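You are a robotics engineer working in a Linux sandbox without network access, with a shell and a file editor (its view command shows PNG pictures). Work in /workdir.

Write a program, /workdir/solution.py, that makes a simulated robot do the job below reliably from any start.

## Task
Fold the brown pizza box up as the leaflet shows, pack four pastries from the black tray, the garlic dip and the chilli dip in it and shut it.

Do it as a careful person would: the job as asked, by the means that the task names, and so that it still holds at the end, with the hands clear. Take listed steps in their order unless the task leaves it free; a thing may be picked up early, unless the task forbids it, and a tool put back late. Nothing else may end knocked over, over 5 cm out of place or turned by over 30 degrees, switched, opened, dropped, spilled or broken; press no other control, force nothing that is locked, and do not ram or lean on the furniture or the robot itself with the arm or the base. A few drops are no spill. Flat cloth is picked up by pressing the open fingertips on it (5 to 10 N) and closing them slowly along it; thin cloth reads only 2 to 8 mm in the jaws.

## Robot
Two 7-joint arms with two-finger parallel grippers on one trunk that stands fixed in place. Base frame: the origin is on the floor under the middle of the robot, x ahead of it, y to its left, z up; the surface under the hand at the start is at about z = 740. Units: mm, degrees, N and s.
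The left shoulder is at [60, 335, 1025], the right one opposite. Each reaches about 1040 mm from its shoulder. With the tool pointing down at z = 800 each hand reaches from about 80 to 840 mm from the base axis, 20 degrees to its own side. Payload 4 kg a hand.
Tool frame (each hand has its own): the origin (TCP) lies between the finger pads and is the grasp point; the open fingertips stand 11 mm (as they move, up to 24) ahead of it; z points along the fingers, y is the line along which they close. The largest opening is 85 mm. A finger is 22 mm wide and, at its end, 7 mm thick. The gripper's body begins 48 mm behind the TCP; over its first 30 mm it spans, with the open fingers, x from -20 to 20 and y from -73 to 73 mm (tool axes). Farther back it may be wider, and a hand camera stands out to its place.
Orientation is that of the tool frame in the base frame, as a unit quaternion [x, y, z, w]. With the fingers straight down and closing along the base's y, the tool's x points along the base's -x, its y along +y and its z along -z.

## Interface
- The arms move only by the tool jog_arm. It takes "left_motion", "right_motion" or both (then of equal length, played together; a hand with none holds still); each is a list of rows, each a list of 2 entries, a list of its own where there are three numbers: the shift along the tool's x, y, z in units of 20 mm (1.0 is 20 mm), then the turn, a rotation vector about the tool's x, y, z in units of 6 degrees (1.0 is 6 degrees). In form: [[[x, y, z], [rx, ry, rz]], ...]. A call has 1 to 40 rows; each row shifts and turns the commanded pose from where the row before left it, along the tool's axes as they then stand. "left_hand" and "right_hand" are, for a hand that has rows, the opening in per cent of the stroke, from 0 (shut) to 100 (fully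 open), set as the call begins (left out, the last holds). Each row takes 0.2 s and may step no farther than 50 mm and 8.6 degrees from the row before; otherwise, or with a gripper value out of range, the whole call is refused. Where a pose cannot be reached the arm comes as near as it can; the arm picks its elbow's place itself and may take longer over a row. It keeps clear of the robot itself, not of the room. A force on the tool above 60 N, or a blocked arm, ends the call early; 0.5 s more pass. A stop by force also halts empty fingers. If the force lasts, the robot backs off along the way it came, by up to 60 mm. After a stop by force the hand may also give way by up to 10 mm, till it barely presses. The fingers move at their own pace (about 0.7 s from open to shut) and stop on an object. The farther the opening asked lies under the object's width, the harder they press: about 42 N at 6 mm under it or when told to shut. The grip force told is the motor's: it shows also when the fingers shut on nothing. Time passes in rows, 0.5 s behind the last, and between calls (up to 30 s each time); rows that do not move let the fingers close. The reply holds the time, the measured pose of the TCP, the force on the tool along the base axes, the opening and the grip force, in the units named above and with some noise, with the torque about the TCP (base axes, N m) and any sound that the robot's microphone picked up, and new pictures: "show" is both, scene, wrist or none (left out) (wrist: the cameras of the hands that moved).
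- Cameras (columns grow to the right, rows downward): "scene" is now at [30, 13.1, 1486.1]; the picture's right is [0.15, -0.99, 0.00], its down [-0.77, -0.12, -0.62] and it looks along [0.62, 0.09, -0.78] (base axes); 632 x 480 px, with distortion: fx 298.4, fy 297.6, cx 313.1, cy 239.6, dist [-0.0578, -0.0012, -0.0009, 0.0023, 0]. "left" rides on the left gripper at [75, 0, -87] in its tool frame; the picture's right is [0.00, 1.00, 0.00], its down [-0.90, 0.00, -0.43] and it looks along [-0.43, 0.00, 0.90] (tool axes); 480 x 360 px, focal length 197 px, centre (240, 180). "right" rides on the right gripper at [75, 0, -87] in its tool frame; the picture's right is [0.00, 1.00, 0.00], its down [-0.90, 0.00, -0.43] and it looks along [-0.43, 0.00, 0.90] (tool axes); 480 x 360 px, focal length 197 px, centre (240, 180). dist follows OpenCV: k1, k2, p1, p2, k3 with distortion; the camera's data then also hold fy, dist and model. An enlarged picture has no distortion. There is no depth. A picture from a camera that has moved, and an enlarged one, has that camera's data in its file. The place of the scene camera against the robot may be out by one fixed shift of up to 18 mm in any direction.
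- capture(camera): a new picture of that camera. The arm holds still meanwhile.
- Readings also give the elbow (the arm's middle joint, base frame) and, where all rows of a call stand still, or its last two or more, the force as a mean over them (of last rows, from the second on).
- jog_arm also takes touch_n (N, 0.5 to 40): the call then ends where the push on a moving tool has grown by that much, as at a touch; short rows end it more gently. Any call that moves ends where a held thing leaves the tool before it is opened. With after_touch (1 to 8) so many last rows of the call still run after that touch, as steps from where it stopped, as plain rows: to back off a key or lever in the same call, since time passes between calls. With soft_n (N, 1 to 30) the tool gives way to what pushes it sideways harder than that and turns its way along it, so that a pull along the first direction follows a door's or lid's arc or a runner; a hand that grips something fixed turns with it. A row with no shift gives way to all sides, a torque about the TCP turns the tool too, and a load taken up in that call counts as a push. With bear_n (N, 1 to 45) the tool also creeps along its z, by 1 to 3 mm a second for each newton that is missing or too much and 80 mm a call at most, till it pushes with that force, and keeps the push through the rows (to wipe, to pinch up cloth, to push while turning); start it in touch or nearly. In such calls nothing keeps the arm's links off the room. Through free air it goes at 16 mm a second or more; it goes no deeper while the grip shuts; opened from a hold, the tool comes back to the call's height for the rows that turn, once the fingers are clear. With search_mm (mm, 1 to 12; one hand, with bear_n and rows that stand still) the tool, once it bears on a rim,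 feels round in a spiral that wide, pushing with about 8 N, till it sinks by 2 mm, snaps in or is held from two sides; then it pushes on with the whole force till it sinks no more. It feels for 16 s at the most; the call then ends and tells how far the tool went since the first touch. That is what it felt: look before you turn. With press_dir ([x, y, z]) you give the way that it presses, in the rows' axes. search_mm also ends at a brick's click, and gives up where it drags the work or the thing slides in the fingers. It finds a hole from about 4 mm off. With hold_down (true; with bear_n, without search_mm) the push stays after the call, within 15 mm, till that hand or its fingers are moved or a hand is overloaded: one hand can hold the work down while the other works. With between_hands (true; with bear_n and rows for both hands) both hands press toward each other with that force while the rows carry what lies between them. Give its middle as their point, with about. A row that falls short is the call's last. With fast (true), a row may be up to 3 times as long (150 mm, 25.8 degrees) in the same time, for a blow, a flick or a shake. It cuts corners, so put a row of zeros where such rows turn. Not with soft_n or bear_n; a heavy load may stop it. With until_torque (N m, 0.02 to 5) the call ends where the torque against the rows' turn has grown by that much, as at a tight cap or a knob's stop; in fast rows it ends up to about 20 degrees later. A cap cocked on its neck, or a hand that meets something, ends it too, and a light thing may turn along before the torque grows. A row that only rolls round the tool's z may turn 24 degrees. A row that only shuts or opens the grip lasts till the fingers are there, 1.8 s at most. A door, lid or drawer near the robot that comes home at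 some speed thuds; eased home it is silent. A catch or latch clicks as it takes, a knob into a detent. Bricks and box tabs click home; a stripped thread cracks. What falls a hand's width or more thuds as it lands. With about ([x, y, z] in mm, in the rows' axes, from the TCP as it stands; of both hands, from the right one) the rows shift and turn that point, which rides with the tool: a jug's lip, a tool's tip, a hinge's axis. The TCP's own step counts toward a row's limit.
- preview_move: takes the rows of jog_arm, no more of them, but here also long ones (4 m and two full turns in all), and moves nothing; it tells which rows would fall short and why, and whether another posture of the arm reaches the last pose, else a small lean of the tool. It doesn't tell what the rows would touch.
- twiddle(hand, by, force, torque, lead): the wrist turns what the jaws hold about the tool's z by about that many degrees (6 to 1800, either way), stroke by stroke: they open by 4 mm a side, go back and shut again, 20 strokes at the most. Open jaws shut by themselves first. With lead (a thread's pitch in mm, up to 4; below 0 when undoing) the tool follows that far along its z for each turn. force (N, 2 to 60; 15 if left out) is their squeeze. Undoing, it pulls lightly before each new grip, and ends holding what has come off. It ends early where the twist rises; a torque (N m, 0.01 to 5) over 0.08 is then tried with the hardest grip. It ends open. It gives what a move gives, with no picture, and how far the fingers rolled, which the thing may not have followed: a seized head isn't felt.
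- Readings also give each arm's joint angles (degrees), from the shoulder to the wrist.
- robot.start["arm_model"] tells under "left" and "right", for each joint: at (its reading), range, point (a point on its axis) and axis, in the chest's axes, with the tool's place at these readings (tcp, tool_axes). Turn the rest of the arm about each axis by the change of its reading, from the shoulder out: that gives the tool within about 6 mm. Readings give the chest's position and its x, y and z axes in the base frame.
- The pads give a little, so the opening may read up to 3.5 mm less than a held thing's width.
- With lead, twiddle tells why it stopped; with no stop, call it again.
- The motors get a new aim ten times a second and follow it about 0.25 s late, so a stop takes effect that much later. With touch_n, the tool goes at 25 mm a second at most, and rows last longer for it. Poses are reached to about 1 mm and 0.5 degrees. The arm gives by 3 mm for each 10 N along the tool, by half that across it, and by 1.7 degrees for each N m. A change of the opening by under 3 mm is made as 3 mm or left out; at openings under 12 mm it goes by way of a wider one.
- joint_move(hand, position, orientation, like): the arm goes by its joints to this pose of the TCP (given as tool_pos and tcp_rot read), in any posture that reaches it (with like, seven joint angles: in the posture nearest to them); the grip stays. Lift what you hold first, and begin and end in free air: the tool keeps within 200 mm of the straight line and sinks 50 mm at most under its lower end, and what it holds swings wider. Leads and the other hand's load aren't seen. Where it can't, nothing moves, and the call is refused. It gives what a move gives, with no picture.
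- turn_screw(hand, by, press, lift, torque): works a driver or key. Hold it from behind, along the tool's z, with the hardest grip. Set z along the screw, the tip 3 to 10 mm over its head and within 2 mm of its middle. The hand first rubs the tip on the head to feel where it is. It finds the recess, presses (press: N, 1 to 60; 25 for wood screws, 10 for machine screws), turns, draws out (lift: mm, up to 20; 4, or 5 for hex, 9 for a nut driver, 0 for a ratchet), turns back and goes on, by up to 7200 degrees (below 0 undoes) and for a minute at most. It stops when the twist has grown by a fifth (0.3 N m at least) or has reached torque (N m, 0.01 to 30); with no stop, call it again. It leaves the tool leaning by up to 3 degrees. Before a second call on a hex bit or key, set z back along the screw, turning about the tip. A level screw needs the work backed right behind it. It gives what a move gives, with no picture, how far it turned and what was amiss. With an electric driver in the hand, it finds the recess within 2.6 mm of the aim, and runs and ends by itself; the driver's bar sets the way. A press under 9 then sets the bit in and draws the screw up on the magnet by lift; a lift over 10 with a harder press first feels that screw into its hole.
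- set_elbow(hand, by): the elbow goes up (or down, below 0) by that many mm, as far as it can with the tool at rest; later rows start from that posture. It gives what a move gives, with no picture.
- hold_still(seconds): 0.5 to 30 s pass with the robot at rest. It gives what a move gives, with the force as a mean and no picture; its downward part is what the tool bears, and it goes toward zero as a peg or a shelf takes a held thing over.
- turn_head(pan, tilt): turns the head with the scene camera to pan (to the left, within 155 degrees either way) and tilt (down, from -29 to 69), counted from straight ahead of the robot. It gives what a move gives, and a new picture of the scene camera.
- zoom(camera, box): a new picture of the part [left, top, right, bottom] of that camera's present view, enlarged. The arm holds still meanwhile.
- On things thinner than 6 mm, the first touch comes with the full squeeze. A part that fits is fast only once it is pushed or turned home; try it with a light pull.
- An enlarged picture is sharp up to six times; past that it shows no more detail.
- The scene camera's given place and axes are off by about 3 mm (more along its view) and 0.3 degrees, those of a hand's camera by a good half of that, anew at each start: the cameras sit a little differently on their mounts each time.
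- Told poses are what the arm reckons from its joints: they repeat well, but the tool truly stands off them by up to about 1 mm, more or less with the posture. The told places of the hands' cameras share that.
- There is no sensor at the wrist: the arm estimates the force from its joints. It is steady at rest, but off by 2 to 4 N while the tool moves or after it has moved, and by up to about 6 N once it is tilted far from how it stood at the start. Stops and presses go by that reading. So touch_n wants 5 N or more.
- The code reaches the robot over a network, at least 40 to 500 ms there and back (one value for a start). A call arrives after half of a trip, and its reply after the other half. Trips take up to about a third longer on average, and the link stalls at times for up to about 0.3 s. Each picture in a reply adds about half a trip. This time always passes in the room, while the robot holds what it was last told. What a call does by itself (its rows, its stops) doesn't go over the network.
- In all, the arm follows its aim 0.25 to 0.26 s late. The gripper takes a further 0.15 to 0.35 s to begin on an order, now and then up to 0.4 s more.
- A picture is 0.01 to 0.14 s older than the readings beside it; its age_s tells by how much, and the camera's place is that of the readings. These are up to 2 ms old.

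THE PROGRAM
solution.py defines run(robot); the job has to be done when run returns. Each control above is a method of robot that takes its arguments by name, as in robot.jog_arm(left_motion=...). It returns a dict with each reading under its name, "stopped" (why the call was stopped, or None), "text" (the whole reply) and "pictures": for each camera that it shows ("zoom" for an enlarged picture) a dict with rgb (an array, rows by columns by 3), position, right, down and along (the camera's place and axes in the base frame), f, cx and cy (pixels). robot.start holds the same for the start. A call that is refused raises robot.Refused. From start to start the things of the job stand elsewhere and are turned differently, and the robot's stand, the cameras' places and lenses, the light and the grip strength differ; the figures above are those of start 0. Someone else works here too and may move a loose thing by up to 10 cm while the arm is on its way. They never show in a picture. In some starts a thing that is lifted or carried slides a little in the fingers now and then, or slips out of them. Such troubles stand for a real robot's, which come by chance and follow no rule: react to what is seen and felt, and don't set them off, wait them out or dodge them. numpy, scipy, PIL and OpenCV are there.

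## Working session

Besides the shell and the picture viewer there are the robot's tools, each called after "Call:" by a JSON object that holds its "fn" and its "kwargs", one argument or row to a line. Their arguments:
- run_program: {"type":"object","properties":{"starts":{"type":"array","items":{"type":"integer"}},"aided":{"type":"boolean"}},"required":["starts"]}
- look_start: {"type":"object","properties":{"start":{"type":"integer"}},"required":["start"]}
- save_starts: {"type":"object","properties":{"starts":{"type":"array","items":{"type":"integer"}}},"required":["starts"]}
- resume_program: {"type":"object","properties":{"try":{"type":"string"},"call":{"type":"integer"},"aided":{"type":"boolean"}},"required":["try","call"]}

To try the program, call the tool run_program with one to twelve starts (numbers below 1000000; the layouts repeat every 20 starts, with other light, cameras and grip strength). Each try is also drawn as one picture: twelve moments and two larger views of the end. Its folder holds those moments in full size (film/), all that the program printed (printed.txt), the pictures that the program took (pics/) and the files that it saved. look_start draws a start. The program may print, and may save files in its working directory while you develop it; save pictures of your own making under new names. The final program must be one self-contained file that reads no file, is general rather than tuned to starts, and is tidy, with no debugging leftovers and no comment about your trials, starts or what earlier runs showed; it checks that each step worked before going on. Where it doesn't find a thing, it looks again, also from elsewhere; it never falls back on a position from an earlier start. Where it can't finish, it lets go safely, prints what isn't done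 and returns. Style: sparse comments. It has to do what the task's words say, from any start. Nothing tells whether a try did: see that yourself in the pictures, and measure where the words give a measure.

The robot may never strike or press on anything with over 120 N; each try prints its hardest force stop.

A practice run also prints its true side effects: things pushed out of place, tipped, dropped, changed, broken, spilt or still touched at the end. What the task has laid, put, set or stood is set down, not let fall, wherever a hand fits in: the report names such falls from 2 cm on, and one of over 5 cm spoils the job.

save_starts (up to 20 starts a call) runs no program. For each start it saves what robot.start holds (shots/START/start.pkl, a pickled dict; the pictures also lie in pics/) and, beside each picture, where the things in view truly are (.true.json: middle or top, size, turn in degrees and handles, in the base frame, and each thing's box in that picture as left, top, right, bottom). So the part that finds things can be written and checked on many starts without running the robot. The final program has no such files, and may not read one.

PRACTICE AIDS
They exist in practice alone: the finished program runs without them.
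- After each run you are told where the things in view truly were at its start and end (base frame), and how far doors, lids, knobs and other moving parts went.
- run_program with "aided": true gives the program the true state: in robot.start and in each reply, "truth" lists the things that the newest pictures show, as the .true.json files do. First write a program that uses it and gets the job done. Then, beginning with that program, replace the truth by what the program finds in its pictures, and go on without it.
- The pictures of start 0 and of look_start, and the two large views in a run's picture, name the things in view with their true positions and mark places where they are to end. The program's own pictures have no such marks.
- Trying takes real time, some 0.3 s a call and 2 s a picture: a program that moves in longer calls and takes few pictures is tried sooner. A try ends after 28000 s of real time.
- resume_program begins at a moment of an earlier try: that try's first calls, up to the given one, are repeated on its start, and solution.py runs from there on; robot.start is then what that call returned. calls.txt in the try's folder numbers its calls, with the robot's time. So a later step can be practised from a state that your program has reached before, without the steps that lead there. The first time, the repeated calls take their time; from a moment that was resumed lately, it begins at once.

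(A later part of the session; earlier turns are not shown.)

```bash
cd /workdir; cat src/a_geom.py
```

```text
"""Folds the pizza box, packs four pastries and two dips in it and shuts it."""
import contextlib
import itertools

import cv2
import numpy as np
from scipy.spatial.transform import Rotation

X, Y, Z = np.eye(3)
TABLE = 740.
PLATE = 163.  # The front edge of the robot's own plate, which is level with the table.
CARD = 2.6
HANDS = ('left', 'right')
SIDE = {'left': 1, 'right': -1}


class Trouble(Exception):
    """A step did not work."""


def V(*values):
    return np.array(values, float)


def norm(v):
    return np.linalg.norm(v, axis=-1)


def unit(v):
    return v / (norm(v)[..., None] + 1e-12)


def sin(degrees):
    return np.sin(np.radians(degrees))


def cos(degrees):
    return np.cos(np.radians(degrees))


def heading(v):
    return np.degrees(np.arctan2(v[1], v[0]))


def wrap(degrees, period=360):
    return (degrees + period / 2) % period - period / 2


def rot(axis, degrees):
    return Rotation.from_rotvec(unit(axis) * np.radians(degrees)).as_matrix()


def span(half, step):
    return np.arange(-int(half / step), int(half / step) + 1) * step


# A tool pose is [x, y, z, azimuth of the hand's camera, lean of the wrist to +x, to +y].

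def orient(azimuth, lean_x=0., lean_y=0.):
    return rot(V(-lean_y, lean_x, 0), np.hypot(lean_x, lean_y)) @ rot(Z, azimuth) @ np.diag([1., -1., -1.])


def tips(width):
    """How far the fingertips stand ahead of the TCP at this opening."""
    return np.sqrt(57.15 ** 2 - (width / 2 - 5) ** 2) - 32.6


def pose(point, azimuth, lean=(0, 0), at=(0, 0, tips(0))):
    """The pose that puts the tool's point `at` on `point`."""
    return np.r_[V(*point) - orient(azimuth, *lean) @ V(*at), azimuth, lean]


def shift(tool, offset):
    return tool + np.r_[offset, 0, 0, 0]


class Frame:
    """The box's floor: x to the far side, y to the front wall, which is on the left if front is 1."""

    def __init__(self, x, y, yaw, front):
        self.centre, self.yaw, self.front = V(x, y, TABLE), yaw, front
        self.axes = rot(Z, yaw) @ np.diag([1., front, 1.])

    def vec(self, x, y, z=0):
        return self.axes @ V(x, y, z)

    def point(self, x, y, z=0):
        return self.centre + self.vec(x, y, z)

    def place(self, points):
        return self.centre + points @ self.axes.T

    def local(self, points):
        return (points - self.centre) @ self.axes

    def pose(self, point, azimuth, lean=(0, 0), at=(0, 0, tips(0))):
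        return pose(self.point(*point), self.yaw + self.front * azimuth, self.vec(*lean)[:2],
                    (at[0], self.front * at[1], at[2]))

    def moved(self, x, y, yaw=0):
        return Frame(self.centre[0] + x, self.centre[1] + y, self.yaw + yaw, self.front)

    def facing(self, front):
        return Frame(*self.centre[:2], self.yaw, front)


def blank():
    """Panel -> (parent, direction away from its crease, flat outline that begins with the crease)."""
    def across(half0, y0, half1, y1):
        return [(half0, y0), (-half0, y0), (-half1, y1), (half1, y1)]
    panels = {'floor': (None, (0, 1), across(101.5, -81.5, 101.5, 81.5)),
              'front': ('floor', (0, 1), across(103, 81.5, 103, 133)),
              'rim': ('front', (0, 1), across(99, 133, 99, 140)),
              'inner': ('rim', (0, 1), across(99, 140, 95.7, 188.4)),
              'back': ('floor', (0, -1), across(103, -81.5, 103, -132.5)),
              'lid': ('back', (0, -1), across(96.5, -132.5, 96.5, -285.5)),
              'flap': ('lid', (0, -1), across(92, -285.5, 80.5, -328.5))}
    side = V((101.5, -78.3), (101.5, 78.3), (153, 78.3), (153, -78.3))
    ear = V((105.5, 78.3), (151.3, 78.3), (151.3, 117.6), (141, 138.2), (105.5, 138.2))
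    wing = V((96.5, -279), (96.5, -139), (110, -143.2), (121.7, -153), (131.6, -168), (140.7, -185), (140.7, -262.4))
    for where, sx in (('far', 1), ('near', -1)):
        panels[f'{where} side'] = ('floor', (sx, 0), side * (sx, 1))
        panels[f'{where} wing'] = ('lid', (sx, 0), wing * (sx, 1))
        for end, sy in (('front', 1), ('back', -1)):
            panels[f'{where} {end} ear'] = (f'{where} side', (0, sy), ear * (sx, sy))
    return {name: (parent, V(*out, 0), np.c_[V(*outline), np.full(len(outline), CARD / 2)])
            for name, (parent, out, outline) in panels.items()}


PANELS = blank()


def folded(angles):
    """Panel -> (rotation, offset) that take it from the flat blank to these crease angles."""
    placed = {}
    for name, (parent, out, outline) in PANELS.items():
        R, t = placed[parent] if parent else (np.eye(3), np.zeros(3))
        turn = rot(np.cross(out, Z), angles.get(name, 0))
        placed[name] = R @ turn, t + R @ (outline[0] - turn @ outline[0])
    return placed


def dotted(a, b, step=10):
    count = max(1, round(norm(b - a) / step))
    return a + (b - a) * ((np.arange(count) + .5) / count)[:, None]


def outward(outline):
    """The outward normals of a flat convex outline's edges."""
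    normals = unit(np.cross(np.roll(outline, -1, 0) - outline, Z))
    return normals * np.sign(((outline - outline.mean(0)) * normals).sum(1))[:, None]


def cut_edges(name):
    """Points on a panel's cut edges and the outward normals there."""
    outline = PANELS[name][2]
    creases = [(out, own[0]) for child, (parent, out, own) in PANELS.items() if parent and name in (child, parent)]
    edges = [(a, b, n) for a, b, n in zip(outline, np.roll(outline, -1, 0), outward(outline))
             if all(abs((a - at) @ out) + abs((b - at) @ out) > 1 for out, at in creases)]
    if name == 'floor':
        edges = [(V(37.5 * sx, y, CARD / 2), V(74.6 * sx, y, CARD / 2), n)
                 for sx in (1, -1) for y, n in ((73.6, Y), (77.6, -Y))]
    rows = V(*[(p, n) for a, b, n in edges for p in dotted(a, b)]).reshape(-1, 2, 3)
    return rows[:, 0], rows[:, 1]


EDGES = {name: cut_edges(name) for name in PANELS}
```

```bash
cd /workdir; cat src/b_vision.py
```

```text
class View:
    """A picture without distortion, and maps of its sharp edges in twelve directions."""

    def __init__(self, picture, fix=None):
        self.rgb, self.f, self.middle = picture['rgb'], picture['f'], V(picture['cx'], picture['cy'])
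        self.eye, self.axes = V(*picture['position']), V(picture['right'], picture['down'], picture['along'])
        self.maps = {}
        if fix is not None:
            self.correct(fix)

    def correct(self, fix):
        self.eye, self.axes = fix[0] @ self.eye + fix[1], self.axes @ fix[0].T

    def project(self, points):
        seen = (points - self.eye) @ self.axes.T
        return self.middle + self.f * seen[..., :2] / seen[..., 2:]

    def plan(self, xs, ys, z=TABLE):
        """The picture laid on a level plane (rows along x, columns along y), and where it is valid."""
        grid = np.stack(np.broadcast_arrays(xs[:, None], ys, z), -1)
        uv = self.project(grid).astype(np.float32)
        valid = ((uv >= 0) & (uv <= V(*self.rgb.shape[1::-1]) - 1)).all(-1)
        return cv2.remap(self.rgb, uv[..., 0], uv[..., 1], cv2.INTER_LINEAR).astype(np.float32), valid

    def edges(self, slack):
        if 0 not in self.maps:
            light, maps = np.log(self.rgb.astype(np.float32) + 25), []
            v, u = np.mgrid[-7:8, -7:8]
            for angle in range(0, 180, 15):
                along, across = u * cos(angle) + v * sin(angle), v * cos(angle) - u * sin(angle)
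                kernel = across * np.exp(-(across / .8) ** 2 / 2 - (along / 3) ** 2 / 2)
                slope = cv2.filter2D(light, -1, (kernel / (kernel * across).sum()).astype(np.float32))
                slope = np.sqrt(cv2.transform(slope * slope, np.ones((1, 3))))
                usual = cv2.GaussianBlur(slope, (0, 0), 3.5)
                maps.append((slope - usual) / (usual + .008))
            self.maps[0] = np.pad(maps, ((0, 0), (1, 1), (1, 1)))
        if slack not in self.maps:
            wide = [cv2.dilate(m, np.ones((2 * slack + 1,) * 2)) for m in self.maps[0]]
            self.maps[slack] = np.array([m - cv2.GaussianBlur(m, (0, 0), 3 + 3 * slack) for m in wide])
        return self.maps[slack]

    def response(self, points, tangents, offsets=np.zeros((1, 3)), slack=0):
        """How strongly an edge shows at each point, for each offset of the points."""
        maps = self.edges(slack)
        run = self.project(points + tangents) - self.project(points)
        way = np.round(heading(run.T) / 15).astype(int) % 12
        uv = np.clip(self.project(points + offsets[:, None]) + 1, 0, V(*maps.shape[:0:-1]) - 1.001)
        if slack:
            u, v = np.moveaxis((uv + .5).astype(int), -1, 0)
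            return maps[way, v, u]
        (u, v), (a, b) = np.moveaxis(uv.astype(int), -1, 0), np.moveaxis(uv % 1, -1, 0)
        return ((maps[way, v, u] * (1 - a) + maps[way, v, u + 1] * a) * (1 - b)
                + (maps[way, v + 1, u] * (1 - a) + maps[way, v + 1, u + 1] * a) * b)


def lines(angles, eye, names):
    """Points and tangents, in the box's frame, of the edges of these panels that the eye can see."""
    placed, points, tangents = folded(angles), [], []
    for name in names:
        R, t = placed[name]
        parent, _, outline = PANELS[name]
        at, out, up = EDGES[name][0] @ R.T + t, EDGES[name][1] @ R.T, R[:, 2]
        sight = eye - R @ outline[0] - t
        skin = np.sign(sight @ up) * up * CARD / 2
        cut_shows = (unit(eye - at) * out).sum(1) > .15
        points += [at + skin, at[cut_shows] - skin]
        tangents += [np.cross(out, up), np.cross(out, up)[cut_shows]]
        if abs(angles.get(name, 0)) > 35:
            at, below = dotted(*outline[:2]) @ R.T + t, placed[parent][0][:, 2]
            inside = min(sight @ up, sight @ below) > 0
            points.append(at + unit(up + below) * CARD / 2 * (1.4 if inside else -1))
            tangents.append(np.tile(unit(at[1] - at[0]), (len(at), 1)))
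    points, tangents = np.vstack(points), np.vstack(tangents)
    rays, visible = unit(eye - points), np.ones(len(points), bool)
    for name, (R, t) in placed.items():
        outline, p, ray = PANELS[name][2], (points - t) @ R, rays @ R
        way = (CARD / 2 - p[:, 2]) / (ray[:, 2] + 1e-9)
        inside = (((p + way[:, None] * ray)[:, None] - outline) * outward(outline)).sum(2).max(1) < 0
        visible &= ~(inside & (way > 0) & (abs(p[:, 2] - CARD / 2) > 1.2 * CARD / 2))
    return points[visible], tangents[visible]


def search(view, box, angles, names, reach, turns, step):
    """The frame, on a grid round this one, that fits the picture best."""
    points, tangents = lines(angles, box.local(view.eye), names)
    offsets = V(*itertools.product(span(reach, step), span(reach, step), [0]))
    slack = int(np.ceil(.5 * step * view.f / norm(view.eye - box.centre)))
    best = (-np.inf, box)
    for turn in turns:
        turned = box.moved(0, 0, turn)
        scores = view.response(turned.place(points), tangents @ turned.axes.T, offsets, slack).mean(1)
        if scores.max() > best[0]:
            best = scores.max(), turned.moved(*offsets[scores.argmax(), :2])
    return best[1]


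def refine(view, box, angles, names, depth=False):
    """The nearest best frame and its score; with depth it may also leave the table along the line of sight."""
    points, tangents = lines(angles, box.local(view.eye), names)
    sight, lift = unit(view.eye - box.centre), np.zeros(3)
    for step in (1.5, 1.5, 1, 1, .5, .5, .25, .25):
        offsets = V(*[V(x, y, 0) + 4 * z * sight
                      for x, y, z in itertools.product((0, -1, 1), (0, -1, 1), (0, -1, 1) if depth else [0])]) * step
        turned = [box.moved(0, 0, turn * step * .3) for turn in (0, -1, 1)]
        scores = V(*[view.response(f.place(points), tangents @ f.axes.T, offsets + lift).mean(1) for f in turned])
        i, j = np.unravel_index(scores.argmax(), scores.shape)
        box, lift = turned[i].moved(*offsets[j, :2]), lift + offsets[j, 2] * Z
    return box, scores.max(), lift[2]


def fit(view, box, angles, names, reach, turn, depth=False):
    """Looks for the box within this reach and turn of a frame."""
    if reach > 30:
        box, reach, turn = search(view, box, angles, names, reach, span(turn, 2.5), 5), 8, 3
    return refine(view, search(view, box, angles, names, reach, span(turn, .75), 2), angles, names, depth)


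def family(name):
    return [name] + [n for child, panel in PANELS.items() if panel[0] == name for n in family(child)]


def match(view, box, angles, names):
    points, tangents = lines(angles, box.local(view.eye), names)
    return view.response(box.place(points), tangents @ box.axes.T).sum() / (len(points) + 8)


def gauge(view, box, angles, ranges, names):
    """The angles with the creases in `ranges` set to what fits the edges of these panels best."""
    trials = [{**angles, **dict(zip(ranges, values))} for values in itertools.product(*ranges.values())]
    return max(trials, key=lambda trial: match(view, box, trial, names))


def table_edge(view):
    """The x of the table's near edge."""
    xs = np.arange(165., 520)
    picture, valid = view.plan(xs, span(550, 5))
    light = np.log(picture[..., 0] + 10)
    rise = np.mean(np.clip(light[4:] - light[:-4], -.3, .3) * (valid[4:] & valid[:-4]), 1)
    first = rise.argmax()
    if rise[first] < .04:
        raise Trouble("the table's edge was not found")
    return xs[2 + first + np.flatnonzero(rise[first:first + 20] > .4 * rise[first])[-1] - 2]


class Room:
    """How far each place on the table is from the things that stand on it."""
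    STEP = 2.5

    def __init__(self, view, edge):
        xs, ys = np.arange(edge + 8, edge + 600, self.STEP), span(650, self.STEP)
        picture, valid = view.plan(xs, ys, TABLE + 6)
        warmth = cv2.blur(picture[..., 0] - picture[..., 2], (2, 2))
        plain = np.uint8(valid & (warmth < .35 * np.median(warmth[valid])))
        plain, taken = cv2.morphologyEx(plain, cv2.MORPH_OPEN, np.ones((3, 3))), np.zeros_like(plain)
        for outline in cv2.findContours(plain, cv2.RETR_EXTERNAL, cv2.CHAIN_APPROX_SIMPLE)[0]:
            if cv2.contourArea(outline) * self.STEP ** 2 > 4000:
                cv2.fillConvexPoly(taken, cv2.convexHull(outline), 1)
        taken = np.pad(taken, ((80, 0), (0, 0)))
        outside, inside = (cv2.distanceTransform(mask, cv2.DIST_L2, 5) for mask in (1 - taken, taken))
        self.corner, self.free = V(xs[0] - 80 * self.STEP, ys[0]), (outside - inside) * self.STEP

    def clearance(self, points):
        cells = np.clip((points[..., :2] - self.corner) / self.STEP + .5, 0, V(*self.free.shape) - 1).astype(int)
        return self.free[cells[..., 0], cells[..., 1]].min(-1)


def peaks(score, least, apart):
    found, score = [], score.copy()
    while score.max() > least and len(found) < 8:
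        i, j = np.unravel_index(score.argmax(), score.shape)
        found.append((i, j))
        cv2.circle(score, (int(j), int(i)), apart, -1, -1)
    return found


def find_pastries(view, xs, ys):
    """(x, y, heading of the long axis) of each pastry, known by its three slanted stripes."""
    step = xs[1] - xs[0]
    picture, valid = view.plan(xs, ys, TABLE + 25)
    light = np.log(picture[..., 0] + 20)
    golden = (picture[..., 0] - picture[..., 2]) / (picture.sum(2) + 30)
    x, y = np.meshgrid(span(32, step), span(32, step), indexing='ij')
    turns, scores = np.arange(0, 180, 7.5), []
    for turn in turns:
        along, across = x * cos(turn) + y * sin(turn), y * cos(turn) - x * sin(turn)
        slant = along + .45 * across
        top = np.float32((abs(slant) < 25) & (abs(along) < 27) & (abs(across) < 12.5))
        top /= top.sum()
        stripes = np.exp(-(wrap(slant, 16.8) / 2.2) ** 2 / 2)
        stripes = (top * stripes).sum() - stripes
        stripes = np.float32(top * stripes / np.sqrt((top * stripes ** 2).sum()))
        spread = cv2.filter2D(light ** 2, -1, top) - cv2.filter2D(light, -1, top) ** 2
        scores.append(cv2.filter2D(light, -1, stripes) / np.sqrt(abs(spread) + .006))
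    scores, found = np.array(scores), []
    for i, j in peaks(scores.max(0) * valid * (cv2.GaussianBlur(golden, (0, 0), 6 / step) > .1), .5, int(30 / step)):
        k = scores[:, i, j].argmax()
        before, best, after = scores[[k - 1, k, (k + 1) % len(turns)], i, j]
        found.append(V(xs[i], ys[j], turns[k] + 3.75 * (after - before) / (2 * best - before - after + 1e-6)))
    return found


def find_dips(view, xs, ys, channel):
    """(x, y, 0) of each round lid of this pure colour; its print and glare are filled in."""
    step = xs[1] - xs[0]
    picture, valid = view.plan(xs, ys, TABLE + 28)
    ratio = picture[..., channel] / (np.delete(picture, channel, 2).max(2) + 12)
    coloured, lid = np.uint8(valid & (ratio > (1.8, 1.1)[channel])), np.zeros(valid.shape, np.float32)
    for outline in cv2.findContours(coloured, cv2.RETR_EXTERNAL, cv2.CHAIN_APPROX_SIMPLE)[0]:
        cv2.fillConvexPoly(lid, cv2.convexHull(outline), 1)
    radius = np.hypot(*np.meshgrid(span(30, step), span(30, step)))
    disc = np.float32(np.clip((22.5 - radius) / 2, -1, 1) * (radius < 29))
    score = cv2.filter2D(lid, -1, disc / disc[disc > 0].sum())
    return [V(xs[i], ys[j], 0) for i, j in peaks(score, .45, int(35 / step))]


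def find(kind, view, xs, ys):
    return find_pastries(view, xs, ys) if kind == 'pastry' else find_dips(view, xs, ys, int(kind == 'garlic dip'))
```

```bash
cd /workdir; cat src/c_robot.py; cat dev/wrap.py; cat dev/dry.py; cat dev/ed.py dev/short.py; cat /tmp/v.py
```

```text
def wrist_reach(hand, tool):
    return norm(tool[:3] - 309.5 * orient(*tool[3:])[:, 2] - V(60, 335 * SIDE[hand], 1025))


def easiest(hand, options, poses):
    """The first option for which all poses(option) are within the arm's reach, else the one that comes nearest."""
    return min(options, key=lambda option: max(max(268 - reach, reach - 705, 0)
                                               for reach in (wrist_reach(hand, tool) for tool in poses(option))))


class Chain:
    """An arm's kinematics."""

    def __init__(self, model, chest):
        self.axes, self.points = unit(V(*model['axis'])), V(*model['point']) + chest
        self.at, self.range = V(*model['at']), V(*model['range'])
        self.tcp, self.tool = V(*model['tcp']) + chest, V(*model['tool_axes']).T

    def forward(self, joints):
        R, t, points, axes = np.eye(3), np.zeros(3), [], []
        for axis, point, angle in zip(self.axes, self.points, joints - self.at):
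            points.append(R @ point + t)
            axes.append(R @ axis)
            turn = rot(axis, angle)
            R, t = R @ turn, t + R @ (point - turn @ point)
        tcp = R @ self.tcp + t
        return tcp, R @ self.tool, np.vstack([np.cross(axes, tcp - points).T, np.transpose(axes)])

    def solve(self, tool, joints):
        weights = V(1, 1, 1, 300, 300, 300)
        for _ in range(80):
            tcp, R, J = self.forward(joints)
            J = J * weights[:, None]
            error = np.r_[tool[:3] - tcp, Rotation.from_matrix(orient(*tool[3:]) @ R.T).as_rotvec()] * weights
            change = np.degrees(J.T @ np.linalg.solve(J @ J.T + 25 * np.eye(6), error))
            joints = np.clip(joints + change * 15 / max(15, abs(change).max()), *self.range.T)
            if abs(change).max() < .1:
                break
        return joints


class Arms:
    """Moves the hands through poses in the base frame."""

    def __init__(self, robot):
        self.robot, self.read, self.clicks = robot, dict(robot.start), 0
        self.chains = {hand: Chain(robot.start['arm_model'][hand], V(*self.read['chest position'])) for hand in HANDS}
        self.aim = {hand: V(0, 0, 0, -35 * SIDE[hand], 0, 0) for hand in HANDS}
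        self.taken_at = {}
        for hand in HANDS:
            self.sync(hand)

    def call(self, control, **arguments):
        reply = getattr(self.robot, control)(**arguments)
        self.read.update(reply)
        self.clicks += sum(line.count('click') for line in reply['text'].split('\n') if 'heard' in line)
        return reply

    def measured(self, hand):
        R = Rotation.from_quat(self.read[hand + '_tcp_rot']).as_matrix()
        lean = -unit(R[:2, 2]) * np.degrees(np.arccos(min(1, -R[2, 2])))
        azimuth, near = -heading(orient(0, *lean).T @ R[:, 0]), self.aim[hand][3]
        return np.r_[self.read[hand + '_tool_pos'], near + wrap(azimuth - near), lean]

    def sync(self, hand):
        self.aim[hand] = self.measured(hand)

    def width(self, hand):
        return self.read[hand + '_grip_width']

    def force(self, hand):
        return norm(V(*self.read[hand + '_force']))

    def lag(self, hand):
        return norm(self.measured(hand)[:3] - self.aim[hand][:3])

    def squeeze(self, hand):
        return self.read[hand + '_finger_force']

    def pressing(self, hand, tool, force):
        """The aim that makes the springy arm push with this force when the tool is held at this pose."""
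        chain = self.chains[hand]
        _, R, J = chain.forward(chain.solve(tool, V(*self.read[hand + '_joint angles'])))
        give = J[:3] @ np.diag(V(.82, 1.13, 1.25, .6, 2.1, 2.6, 0) * 1e-6) @ J[:3].T + R @ np.diag([.1, .1, .29]) @ R.T
        return shift(tool, give @ force)

    def swing(self, hand, tool):
        """Goes to the pose by the joints, with the elbow up."""
        side = SIDE[hand]
        bearing = heading(tool[:2] - V(60, 335 * side))
        like = self.chains[hand].solve(tool, V(-bearing * side, 30, 0, 85, 0, 65, (bearing - tool[3]) * side))
        self.call('joint_move', hand=hand, position=tool[:3].tolist(), like=like.tolist(),
                  orientation=Rotation.from_matrix(orient(*tool[3:])).as_quat().tolist())
        self.aim[hand] = tool

    def row(self, hand, tool):
        R, step = orient(*self.aim[hand][3:]), tool[:3] - self.aim[hand][:3]
        self.aim[hand] = tool
        return [(R.T @ step / 20).tolist(), (Rotation.from_matrix(R.T @ orient(*tool[3:])).as_rotvec(True) / 6).tolist()]

    def go(self, ways, step=46, turn=8.2, widths=None, **options):
        """Takes each hand through its poses, by at most so many mm and degrees a row."""
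        hands, count = list(ways), max(map(len, ways.values()))
        marks = np.stack([[self.aim[hand], *way] + [way[-1]] * (count - len(way)) for hand, way in ways.items()], 1)
        path = []
        for a, b in zip(marks, marks[1:]):
            change = b - a
            rows = max(norm(change[:, :3]).max() / step, (abs(change[:, 3]) + norm(change[:, 4:])).max() / turn)
            path += list(np.linspace(a, b, int(rows - 1e-6) + 2)[1:])
        options.update({hand + '_hand': width / .85 for hand, width in (widths or {}).items() if width is not None})
        while path:
            part, path = path[:40], path[40:]
            motions = {hand + '_motion': [self.row(hand, tools[i]) for tools in part] for i, hand in enumerate(hands)}
            reply = self.call('jog_arm', **motions, **options)
            short = 'out of reach' in reply['text'] or any(self.lag(hand) > 8 + 1.1 * self.force(hand) for hand in hands)
            for hand in hands:
                free = self.aim[hand][2] > TABLE + 90 and self.force(hand) < 4.5 and hand not in self.taken_at
                if reply['stopped'] or short or free and self.lag(hand) > 2.3:
                    self.sync(hand)
            if not reply['stopped'] and not short:
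                continue
            if 'left the tool' not in (reply['stopped'] or '') or any(hand in self.taken_at for hand in hands):
                raise Trouble(reply['stopped'] or 'a pose was out of reach')
            path = part + path
            now = V(*[self.aim[hand] for hand in hands])
            path = path[norm((path - now).reshape(len(path), -1)).argmin():]
            return self.go({hand: [tools[i] for tools in path] for i, hand in enumerate(hands)}, step, turn, **options)

    def move(self, hand, *way, width=None, **options):
        self.go({hand: way}, widths={hand: width}, **options)

    def rise(self, hand, height, **options):
        self.move(hand, shift(self.aim[hand], height * Z), **options)

    def grip(self, hand, width, rows=3):
        self.move(hand, *[self.aim[hand]] * rows, width=width)

    def release(self, hand, width):
        self.taken_at.pop(hand, None)
        self.grip(hand, width)

    def wait(self, seconds):
        self.call('hold_still', seconds=seconds)

    def let_go(self):
        """Sets down what is held and draws both hands up and out."""
        for hand in sorted(HANDS, key=lambda hand: (hand in self.taken_at, -norm(self.aim[hand][4:]))):
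            if hand in self.taken_at:
                level = self.taken_at.pop(hand)
                with contextlib.suppress(Trouble, self.robot.Refused):
                    self.rise(hand, min(0, level - self.aim[hand][2]), touch_n=10)
                with contextlib.suppress(Trouble, self.robot.Refused):
                    self.grip(hand, max(32, self.width(hand) + 8))
            with contextlib.suppress(Trouble, self.robot.Refused):
                if self.aim[hand][2] < TABLE + 150:
                    self.move(hand, shift(self.aim[hand], -45 * orient(*self.aim[hand][3:])[:, 2]), step=10)
                    self.rise(hand, max(0, TABLE + 160 - self.aim[hand][2]))
            self.sync(hand)


import pickle, traceback, os
np.set_printoptions(precision=1, suppress=True, linewidth=200)
NM = dict(Rs='near side', Ls='far side', Rfe='near front ear', Lfe='far front ear', Rbe='near back ear', Lbe='far back ear', fw='front', wt='rim', iw='inner', bw='back', lid='lid', flap='flap', Rw='near wing', Lw='far wing')
TN = dict(Rs='right side', Ls='left side', Rfe='right front ear', Lfe='left front ear', Rbe='right back ear', Lbe='left back ear', fw='front wall', wt='wall top', iw='inner wall', bw='back wall', lid='lid', flap='lid flap', Rw='right lid wing', Lw='left lid wing')
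N = [0]; LOGF = open('log.txt', 'w')
def log(*a): print(*a, file=LOGF, flush=True)
def where(): return '>'.join(f'{f.name}:{f.lineno}' for f in traceback.extract_stack() if f.name in Job.__dict__ and f.name not in ('attempt', 'steps'))
_call = Arms.call
def call(self, control, **kw):
    r = _call(self, control, **kw); N[0] += 1
    extra = ' | '.join(l for l in r['text'].split('\n') if l.strip() and not l.startswith(('t:', 'left_', 'right_', 'chest', 'head', 'left joints allow', 'right joints allow')))[:240]
    hs = [h for h in HANDS if h + '_motion' in kw]
    log(f"#{N[0]} t={self.read['t']:.0f} {control} {where()}", *[f"{h[0]} p={self.aim[h]} lag={(self.measured(h) - self.aim[h])[:3]} F={V(*self.read[h + '_force'])} w={self.width(h)} g={self.squeeze(h)}" for h in hs], '>> ' + extra if extra and control != 'zoom' else '')
    return r
Arms.call = call
def truth(job):
    T = {t['name'].replace('brown pizza box', '').strip(): t for t in job.arms.read.get('truth') or []}
    if '' not in T: return ''
    b = T['']; flip = (lambda k: {'R': 'L', 'L': 'R'}.get(k[0], k[0]) + k[1:]) if job.box.front < 0 else (lambda k: k)
    return f"err={(job.box.centre - b['centre'])[:2]},{wrap(job.box.yaw - b['yaw'], 180):.1f} tilt={b['tilt']} " + ' '.join(f"{k}={T[TN[flip(k)]]['now']:.0f}" for k in NM if TN[flip(k)] in T and abs(T[TN[flip(k)]]['now']) > 2)
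_locate = Job.locate
def locate(self, unsure=()):
    m = _locate(self, unsure)
    log(f"   LOC {self.box.centre[:2]},{self.box.yaw:.1f} moved={m:.0f} score={match(self.view, self.box, self.angles, ALL):.2f}", truth(self)); return m
Job.locate = locate
def attempt(self, step, tries=3):
    def logged():
        try: step()
        except (Trouble, self.arms.robot.Refused) as e:
            tb = [f'{f.name}:{f.lineno}' for f in traceback.extract_tb(e.__traceback__)][1:]
            print(f'TROUBLE #{N[0]}', str(e)[:150], tb[:3]); log('TROUBLE', e, tb); raise
        finally:
            if self.box: log('   EST', ' '.join(f'{k}={self.angles[v]:.0f}' for k, v in NM.items() if v in self.angles), 'clicks', self.arms.clicks, 'edge', self.edge)
    return _attempt(self, logged, TRIES)
_attempt = Job.attempt; Job.attempt = attempt
KEEP = ('head', 'fix', 'box', 'edge', 'room', 'angles', 'overfold', 'packed')
def freeze(v): return (type(v).__name__, v.__dict__) if isinstance(v, (View, Frame, Room)) else (None, v)
def thaw(k, v):
    if not k: return v
    o = object.__new__(globals()[k]); o.__dict__.update(v); return o
def run(robot):
    first = 0
    if RESUME:
        robot.start['arm_model'] = pickle.load(open(RESUME, 'rb'))['model']
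        if 'left_tool_pos' not in robot.start: robot.start.update(robot.hold_still(seconds=.5))
    job = Job(robot)
    if RESUME:
        S = pickle.load(open(RESUME, 'rb')); first = S['step']; N[0] = S['n']; job.arms.aim = S['aim']; job.arms.clicks = S['clicks']
        for k in KEEP: setattr(job, k, thaw(*S[k]))
    for i, (name, step) in enumerate(job.steps()):
        if i < first: continue
        if i >= UNTIL: return
        pickle.dump(dict({k: freeze(getattr(job, k)) for k in KEEP}, step=i, n=N[0], aim=job.arms.aim, clicks=job.arms.clicks, model=robot.start['arm_model']), open(f'state{i}.pkl', 'wb'))
        log(f'=== {i} {name} from call {N[0]}')
        problem = job.attempt(step)
        if problem: print('FAILED', name, problem); return
    print('DONE', job.arms.read['t'])
import pickle,glob,json,sys,traceback,collections
exec(''.join(open(f'/workdir/src/{n}.py').read() for n in('a_geom','b_vision','c_robot','d_job')))
np.set_printoptions(precision=0,suppress=True)
def hand_points(P, w):
    R = orient(*P[3:]); a = tips(w); S = []
    for g in (-1, 1):
        S += [(0, g * (w / 2 + 4), a - d, 10) for d in (8, 22, 36)] + [(0, g * (w / 4 + 18), -28, 16), (0, g * (46 + w / 8), -62, 19), (0, g * 25, -62, 20)]
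    S += [(0, 0, -z, 42) for z in (100, 130)] + [(0, 0, -z, 47) for z in (165, 200, 240, 280, 310)] + [(75, 0, -90, 18), (55, -25, -165, 26), (55, 25, -165, 26)]
    S = np.array(S, float)
    return P[:3] + S[:, :3] @ R.T, S[:, 3]
src=''.join(open(f'/workdir/src/{n}.py').read() for n in('a_geom','b_vision','c_robot','d_job')).split('\n')
def where(): 
    f=[f for f in traceback.extract_stack() if f.name in Job.__dict__ and f.name not in('attempt','steps')]
    return '>'.join(f'{x.name}:{x.lineno}' for x in f)
W=collections.defaultdict(dict)
def note(kind,value,limit,s):
    if value<limit: k=(kind,where()); W[k][s]=min(W[k].get(s,1e9),round(value))
class Refused(Exception): pass
for s in map(int,sys.argv[1:] or range(20)):
    d=pickle.load(open(f'/workdir/shots/{s}/start.pkl','rb')); c=dict(d['pictures']['scene']); j=json.load(open(glob.glob(f'/workdir/shots/{s}/**/*scene.json',recursive=True)[0]))
    K=V((c['f'],0,c['cx']),(0,j.get('fy',c['f']),c['cy']),(0,0,1)); K2=K.copy(); K2[1,1]=c['f']; c['rgb']=cv2.undistort(c['rgb'],K,V(*j['dist']),None,K2); v=View(c)
    T={}
    for f in glob.glob(f'/workdir/shots/{s}/**/*.true.json',recursive=True):
        e=json.load(open(f)); e=e if isinstance(e,list) else e.get('things',e)
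        for t in e: T[t['name']+str(t.get('centre')) if t['name']=='pastry' else t['name']]=t
    b=T['brown pizza box']; fr=1 if abs(b['yaw'])>90 else -1; B=Frame(*b['centre'][:2],wrap(b['yaw']+180*(fr>0)),fr)
    seen=fit(v,B,{},ALL,25,2)[0]; v.correct((np.eye(3),B.centre-seen.centre))
    goods=[(t['name'],V(*t['centre'][:2],t['yaw']*(t['name']=='pastry'))) for t in T.values() if t['name'] in WIDTHS]
    class R: start=d; Refused=Refused
    job=Job(R); A=job.arms; job.box=B; job.edge=table_edge(v)
    edge=job.edge; P=np.stack(np.meshgrid(np.arange(edge-192,edge+600,2.5),span(650,2.5),indexing='ij'),-1); m=np.zeros(P.shape[:2],np.uint8)
    ps=V(*[g[1] for g in goods if g[0]=='pastry']); ds=V(*[g[1] for g in goods if g[0]!='pastry'])
    for pts,size in((ps,(150,65)),(ds,(100,55))):
        u=unit(np.linalg.svd(pts[:,:2]-pts[:,:2].mean(0))[2][0]); q=P-pts[:,:2].mean(0); m|=((abs(q@u)<size[0])&(abs(q@V(-u[1],u[0]))<size[1]))
    foot=edge+375; m|=(P[...,0]>foot)&(abs(P[...,1]-B.centre[1]+40)<260)
    room=object.__new__(Room); room.corner=P[0,0]; room.free=(cv2.distanceTransform(1-m,cv2.DIST_L2,5)-cv2.distanceTransform(m,cv2.DIST_L2,5))*2.5; job.room=room
    wd=dict.fromkeys(HANDS,85.); TT=[0]
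    def swing(h,t): A.aim[h]=t
    A.swing=swing; A.sync=lambda h:None; A.measured=lambda h:A.aim[h]; A.pressing=lambda h,t,f:t; A.squeeze=lambda h:3; A.force=lambda h:0; A.width=lambda h:(3 if wd[h]<1 and not job.angle('inner') and 'front_wall' not in where() or 'pinch' in where() and not job.angle('inner') else 9.5 if wd[h]<1 else wd[h])
    rows=collections.defaultdict(list)
    def row(h,t): A.aim[h]=t; rows[h].append(t); return 0
    A.row=row
    def call(control,**kw):
        TT[0]+=kw.get('seconds',.8); A.clicks=2
        for h in HANDS:
            if h+'_hand' in kw: wd[h]=kw[h+'_hand']*.85
        n=max([len(r) for r in rows.values()]+[0]); TT[0]+=.2*n
        for i in range(n):
            Ps={h:rows[h][i] if rows[h] else A.aim[h] for h in HANDS}; pts={h:hand_points(Ps[h],wd[h]) for h in HANDS}
            (p,r),(q,t)=pts.values(); note('hands',(norm(p[:,None]-q)-r[:,None]-t).min(),8,s)
            for h in HANDS:
                if not rows[h]: continue
                p,r=pts[h]; w=wrist_reach(h,Ps[h]); note('far '+h,718-w,0,s); note('close '+h,w-255,0,s)
                note('az '+h,min(135-Ps[h][3]*SIDE[h],205+Ps[h][3]*SIDE[h]),0,s)
                note('robot',(p[:,0]-r-PLATE)[p[:,2]-r<745].min(initial=99),2,s)
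                k=(p[:,2]-r<TABLE+223)&(abs(p[:,1]-B.centre[1]+40)<260+r); note('leaflet',((foot+(p[:,2]-TABLE)*.6-p[:,0])*.857-r)[k].min(initial=99),8,s)
                low=p[:,2]-r<TABLE+12
                if low.any() and 'pack' not in where(): note('tray',min(room.clearance(x[None])-y for x,y in zip(p[low],r[low])),0,s)
                if 'pack' not in where(): note('goods',min((np.maximum(norm(p[:,:2]-g[1][:2])-30,p[:,2]-TABLE-29)-r).min() for g in goods) if not job.packed else 99,3,s)
        rows.clear(); return dict(text='',stopped=None)
    A.call=call
    job.locate=lambda unsure=():(note('room',room.clearance(job.box.place(OUTLINE[OUTLINE[:,1]<(85 if job.angle('inner') else 999)])),0,s) if not job.angle('back') else 0) or 0
    def ms(side): job.angles[side]=90; job.angles.update({e:(85 if 'ears' in where() else -25) for e in family(side)[1:]})
    job.measure_side=ms; job.demand=lambda *a:None; job.measure=lambda names,r:job.angles.update({n:{'flap':57,'back':45,'lid':8}.get(n,90) for n in r})
    def gauge(view,box,angles,ranges,names): return {**angles,**{n:57 if n=='flap' else 90 for n in ranges}}
    left=list(goods); cur=[0]
    def seek(kind):
        i=min((i for i,g in enumerate(left) if g[0]==kind),key=lambda i:norm(left[i][1][:2]-job.box.centre[:2])); cur[0]=left.pop(i)[1]; return cur[0]
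    job.seek=seek; job.outside=lambda *a:[cur[0]]; job.wrist_view=lambda h:None
    def find(kind,view,xs,ys): return [V(xs.mean(),ys.mean(),0)]
    for h in HANDS: A.aim[h]=V(min(B.centre[0],560),B.centre[1]-70+130*SIDE[h],1050,-180*SIDE[h]*(h==job.edge_hands(B)[1]),0,0)
    out=[]
    for name,step in job.steps()[1:]:
        t0=TT[0]; step(); out.append(f'{TT[0]-t0:.0f}'+(f'{job.box.centre[:2]}' if 'side' in name or 'flap' in name else ''))
    print(s,'edge',edge,' '.join(out),'total',round(TT[0]))
for (kind,w),v in sorted(W.items()): print(kind,w,'n',len(v),sorted(v.items(),key=lambda x:x[1])[:3])
def sub(p, *pairs):
    p = '/workdir/src/' + p + '.py'; s=open(p).read()
    for a,b in pairs:
        assert s.count(a)==1,(s.count(a),a)
        s=s.replace(a,b)
    open(p,'w').write(s)
import sys,re,glob
run=sorted(glob.glob(f'/workdir/runs/{sys.argv[1]}*'))[-1]; a,b=(int(sys.argv[2]),int(sys.argv[3])) if len(sys.argv)>3 else (0,9999); full=len(sys.argv)>4; n=0
for l in open(run+'/log.txt'):
    l=l.rstrip(); m=re.match(r'#(\d+) t=(\d+) (\w+) (\S*)(.*)',l)
    if m:
        n=int(m[1])
        if not a<=n<=b or m[3] in('zoom','hold_still') and '>>' not in l: continue
        out=[]
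        for h,p,lag,F,w,g in re.findall(r'(l|r) p=\[(.*?)\] lag=\[(.*?)\] F=\[(.*?)\] w=(\S+) g=(\S+)',l):
            f=lambda s:','.join(f'{float(x):.0f}' for x in s.split()).replace('-0,','0,'); big=lambda s,t:sum(float(x)**2 for x in s.split())>t*t
            if full or big(lag,3) or big(F,5) or 0<float(w)<30: out.append(f"{h} "+(f'p={f(p)} ' if full else '')+f"lag={f(lag)} F={f(F)} w={w}"+(f' g={g}' if full else ''))
        if out or '>>' in l: print(f'#{n}','>'.join(m[4].split('>')[:2]),*out,l[l.index('>>'):][:110] if '>>' in l else '')
    elif a<=n<=b: print(re.sub(r' +',' ',l)[:170])
exec(''.join(open(f'/workdir/src/{n}.py').read() for n in('a_geom','b_vision')))
import json,pickle,glob,re,sys
np.set_printoptions(precision=2,suppress=True,linewidth=200)
ALL=list(PANELS)
NM=dict(Rs='near side',Ls='far side',Rfe='near front ear',Lfe='far front ear',Rbe='near back ear',Lbe='far back ear',fw='front',wt='rim',iw='inner',bw='back',lid='lid',flap='flap',Rw='near wing',Lw='far wing')
def load(f):
    c=json.load(open(f[:-4]+'.json')); c['rgb']=cv2.imread(f)[...,::-1].copy(); return c
def state(run,i):
    d=sorted(glob.glob(f'/workdir/runs/{run}*'))[-1]; S=pickle.load(open(f'{d}/state{i}.pkl','rb')); b=S['box'][1]
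    return S, Frame(*b['centre'][:2],b['yaw'],b['front'])
def zoom(run,call):
    d=sorted(glob.glob(f'/workdir/runs/{run}*'))[-1]
    calls=[int(m[1]) for l in open(d+'/log.txt') for m in [re.match(r'#(\d+) t=\d+ zoom',l)] if m]
    return sorted(glob.glob(d+'/pics/*_zoom.png'))[calls.index(call)]
def draw(view,box,angles,names=None,im=None,col=(0,255,255),k=2):
    if im is None: im=cv2.resize(view.rgb,None,fx=k,fy=k,interpolation=cv2.INTER_CUBIC)
    p,_=lines(angles,box.local(view.eye),names or ALL)
    for u in view.project(box.place(p)): cv2.circle(im,tuple(((u+.5)*k).astype(int).tolist()),1,col,-1)
    return im
```

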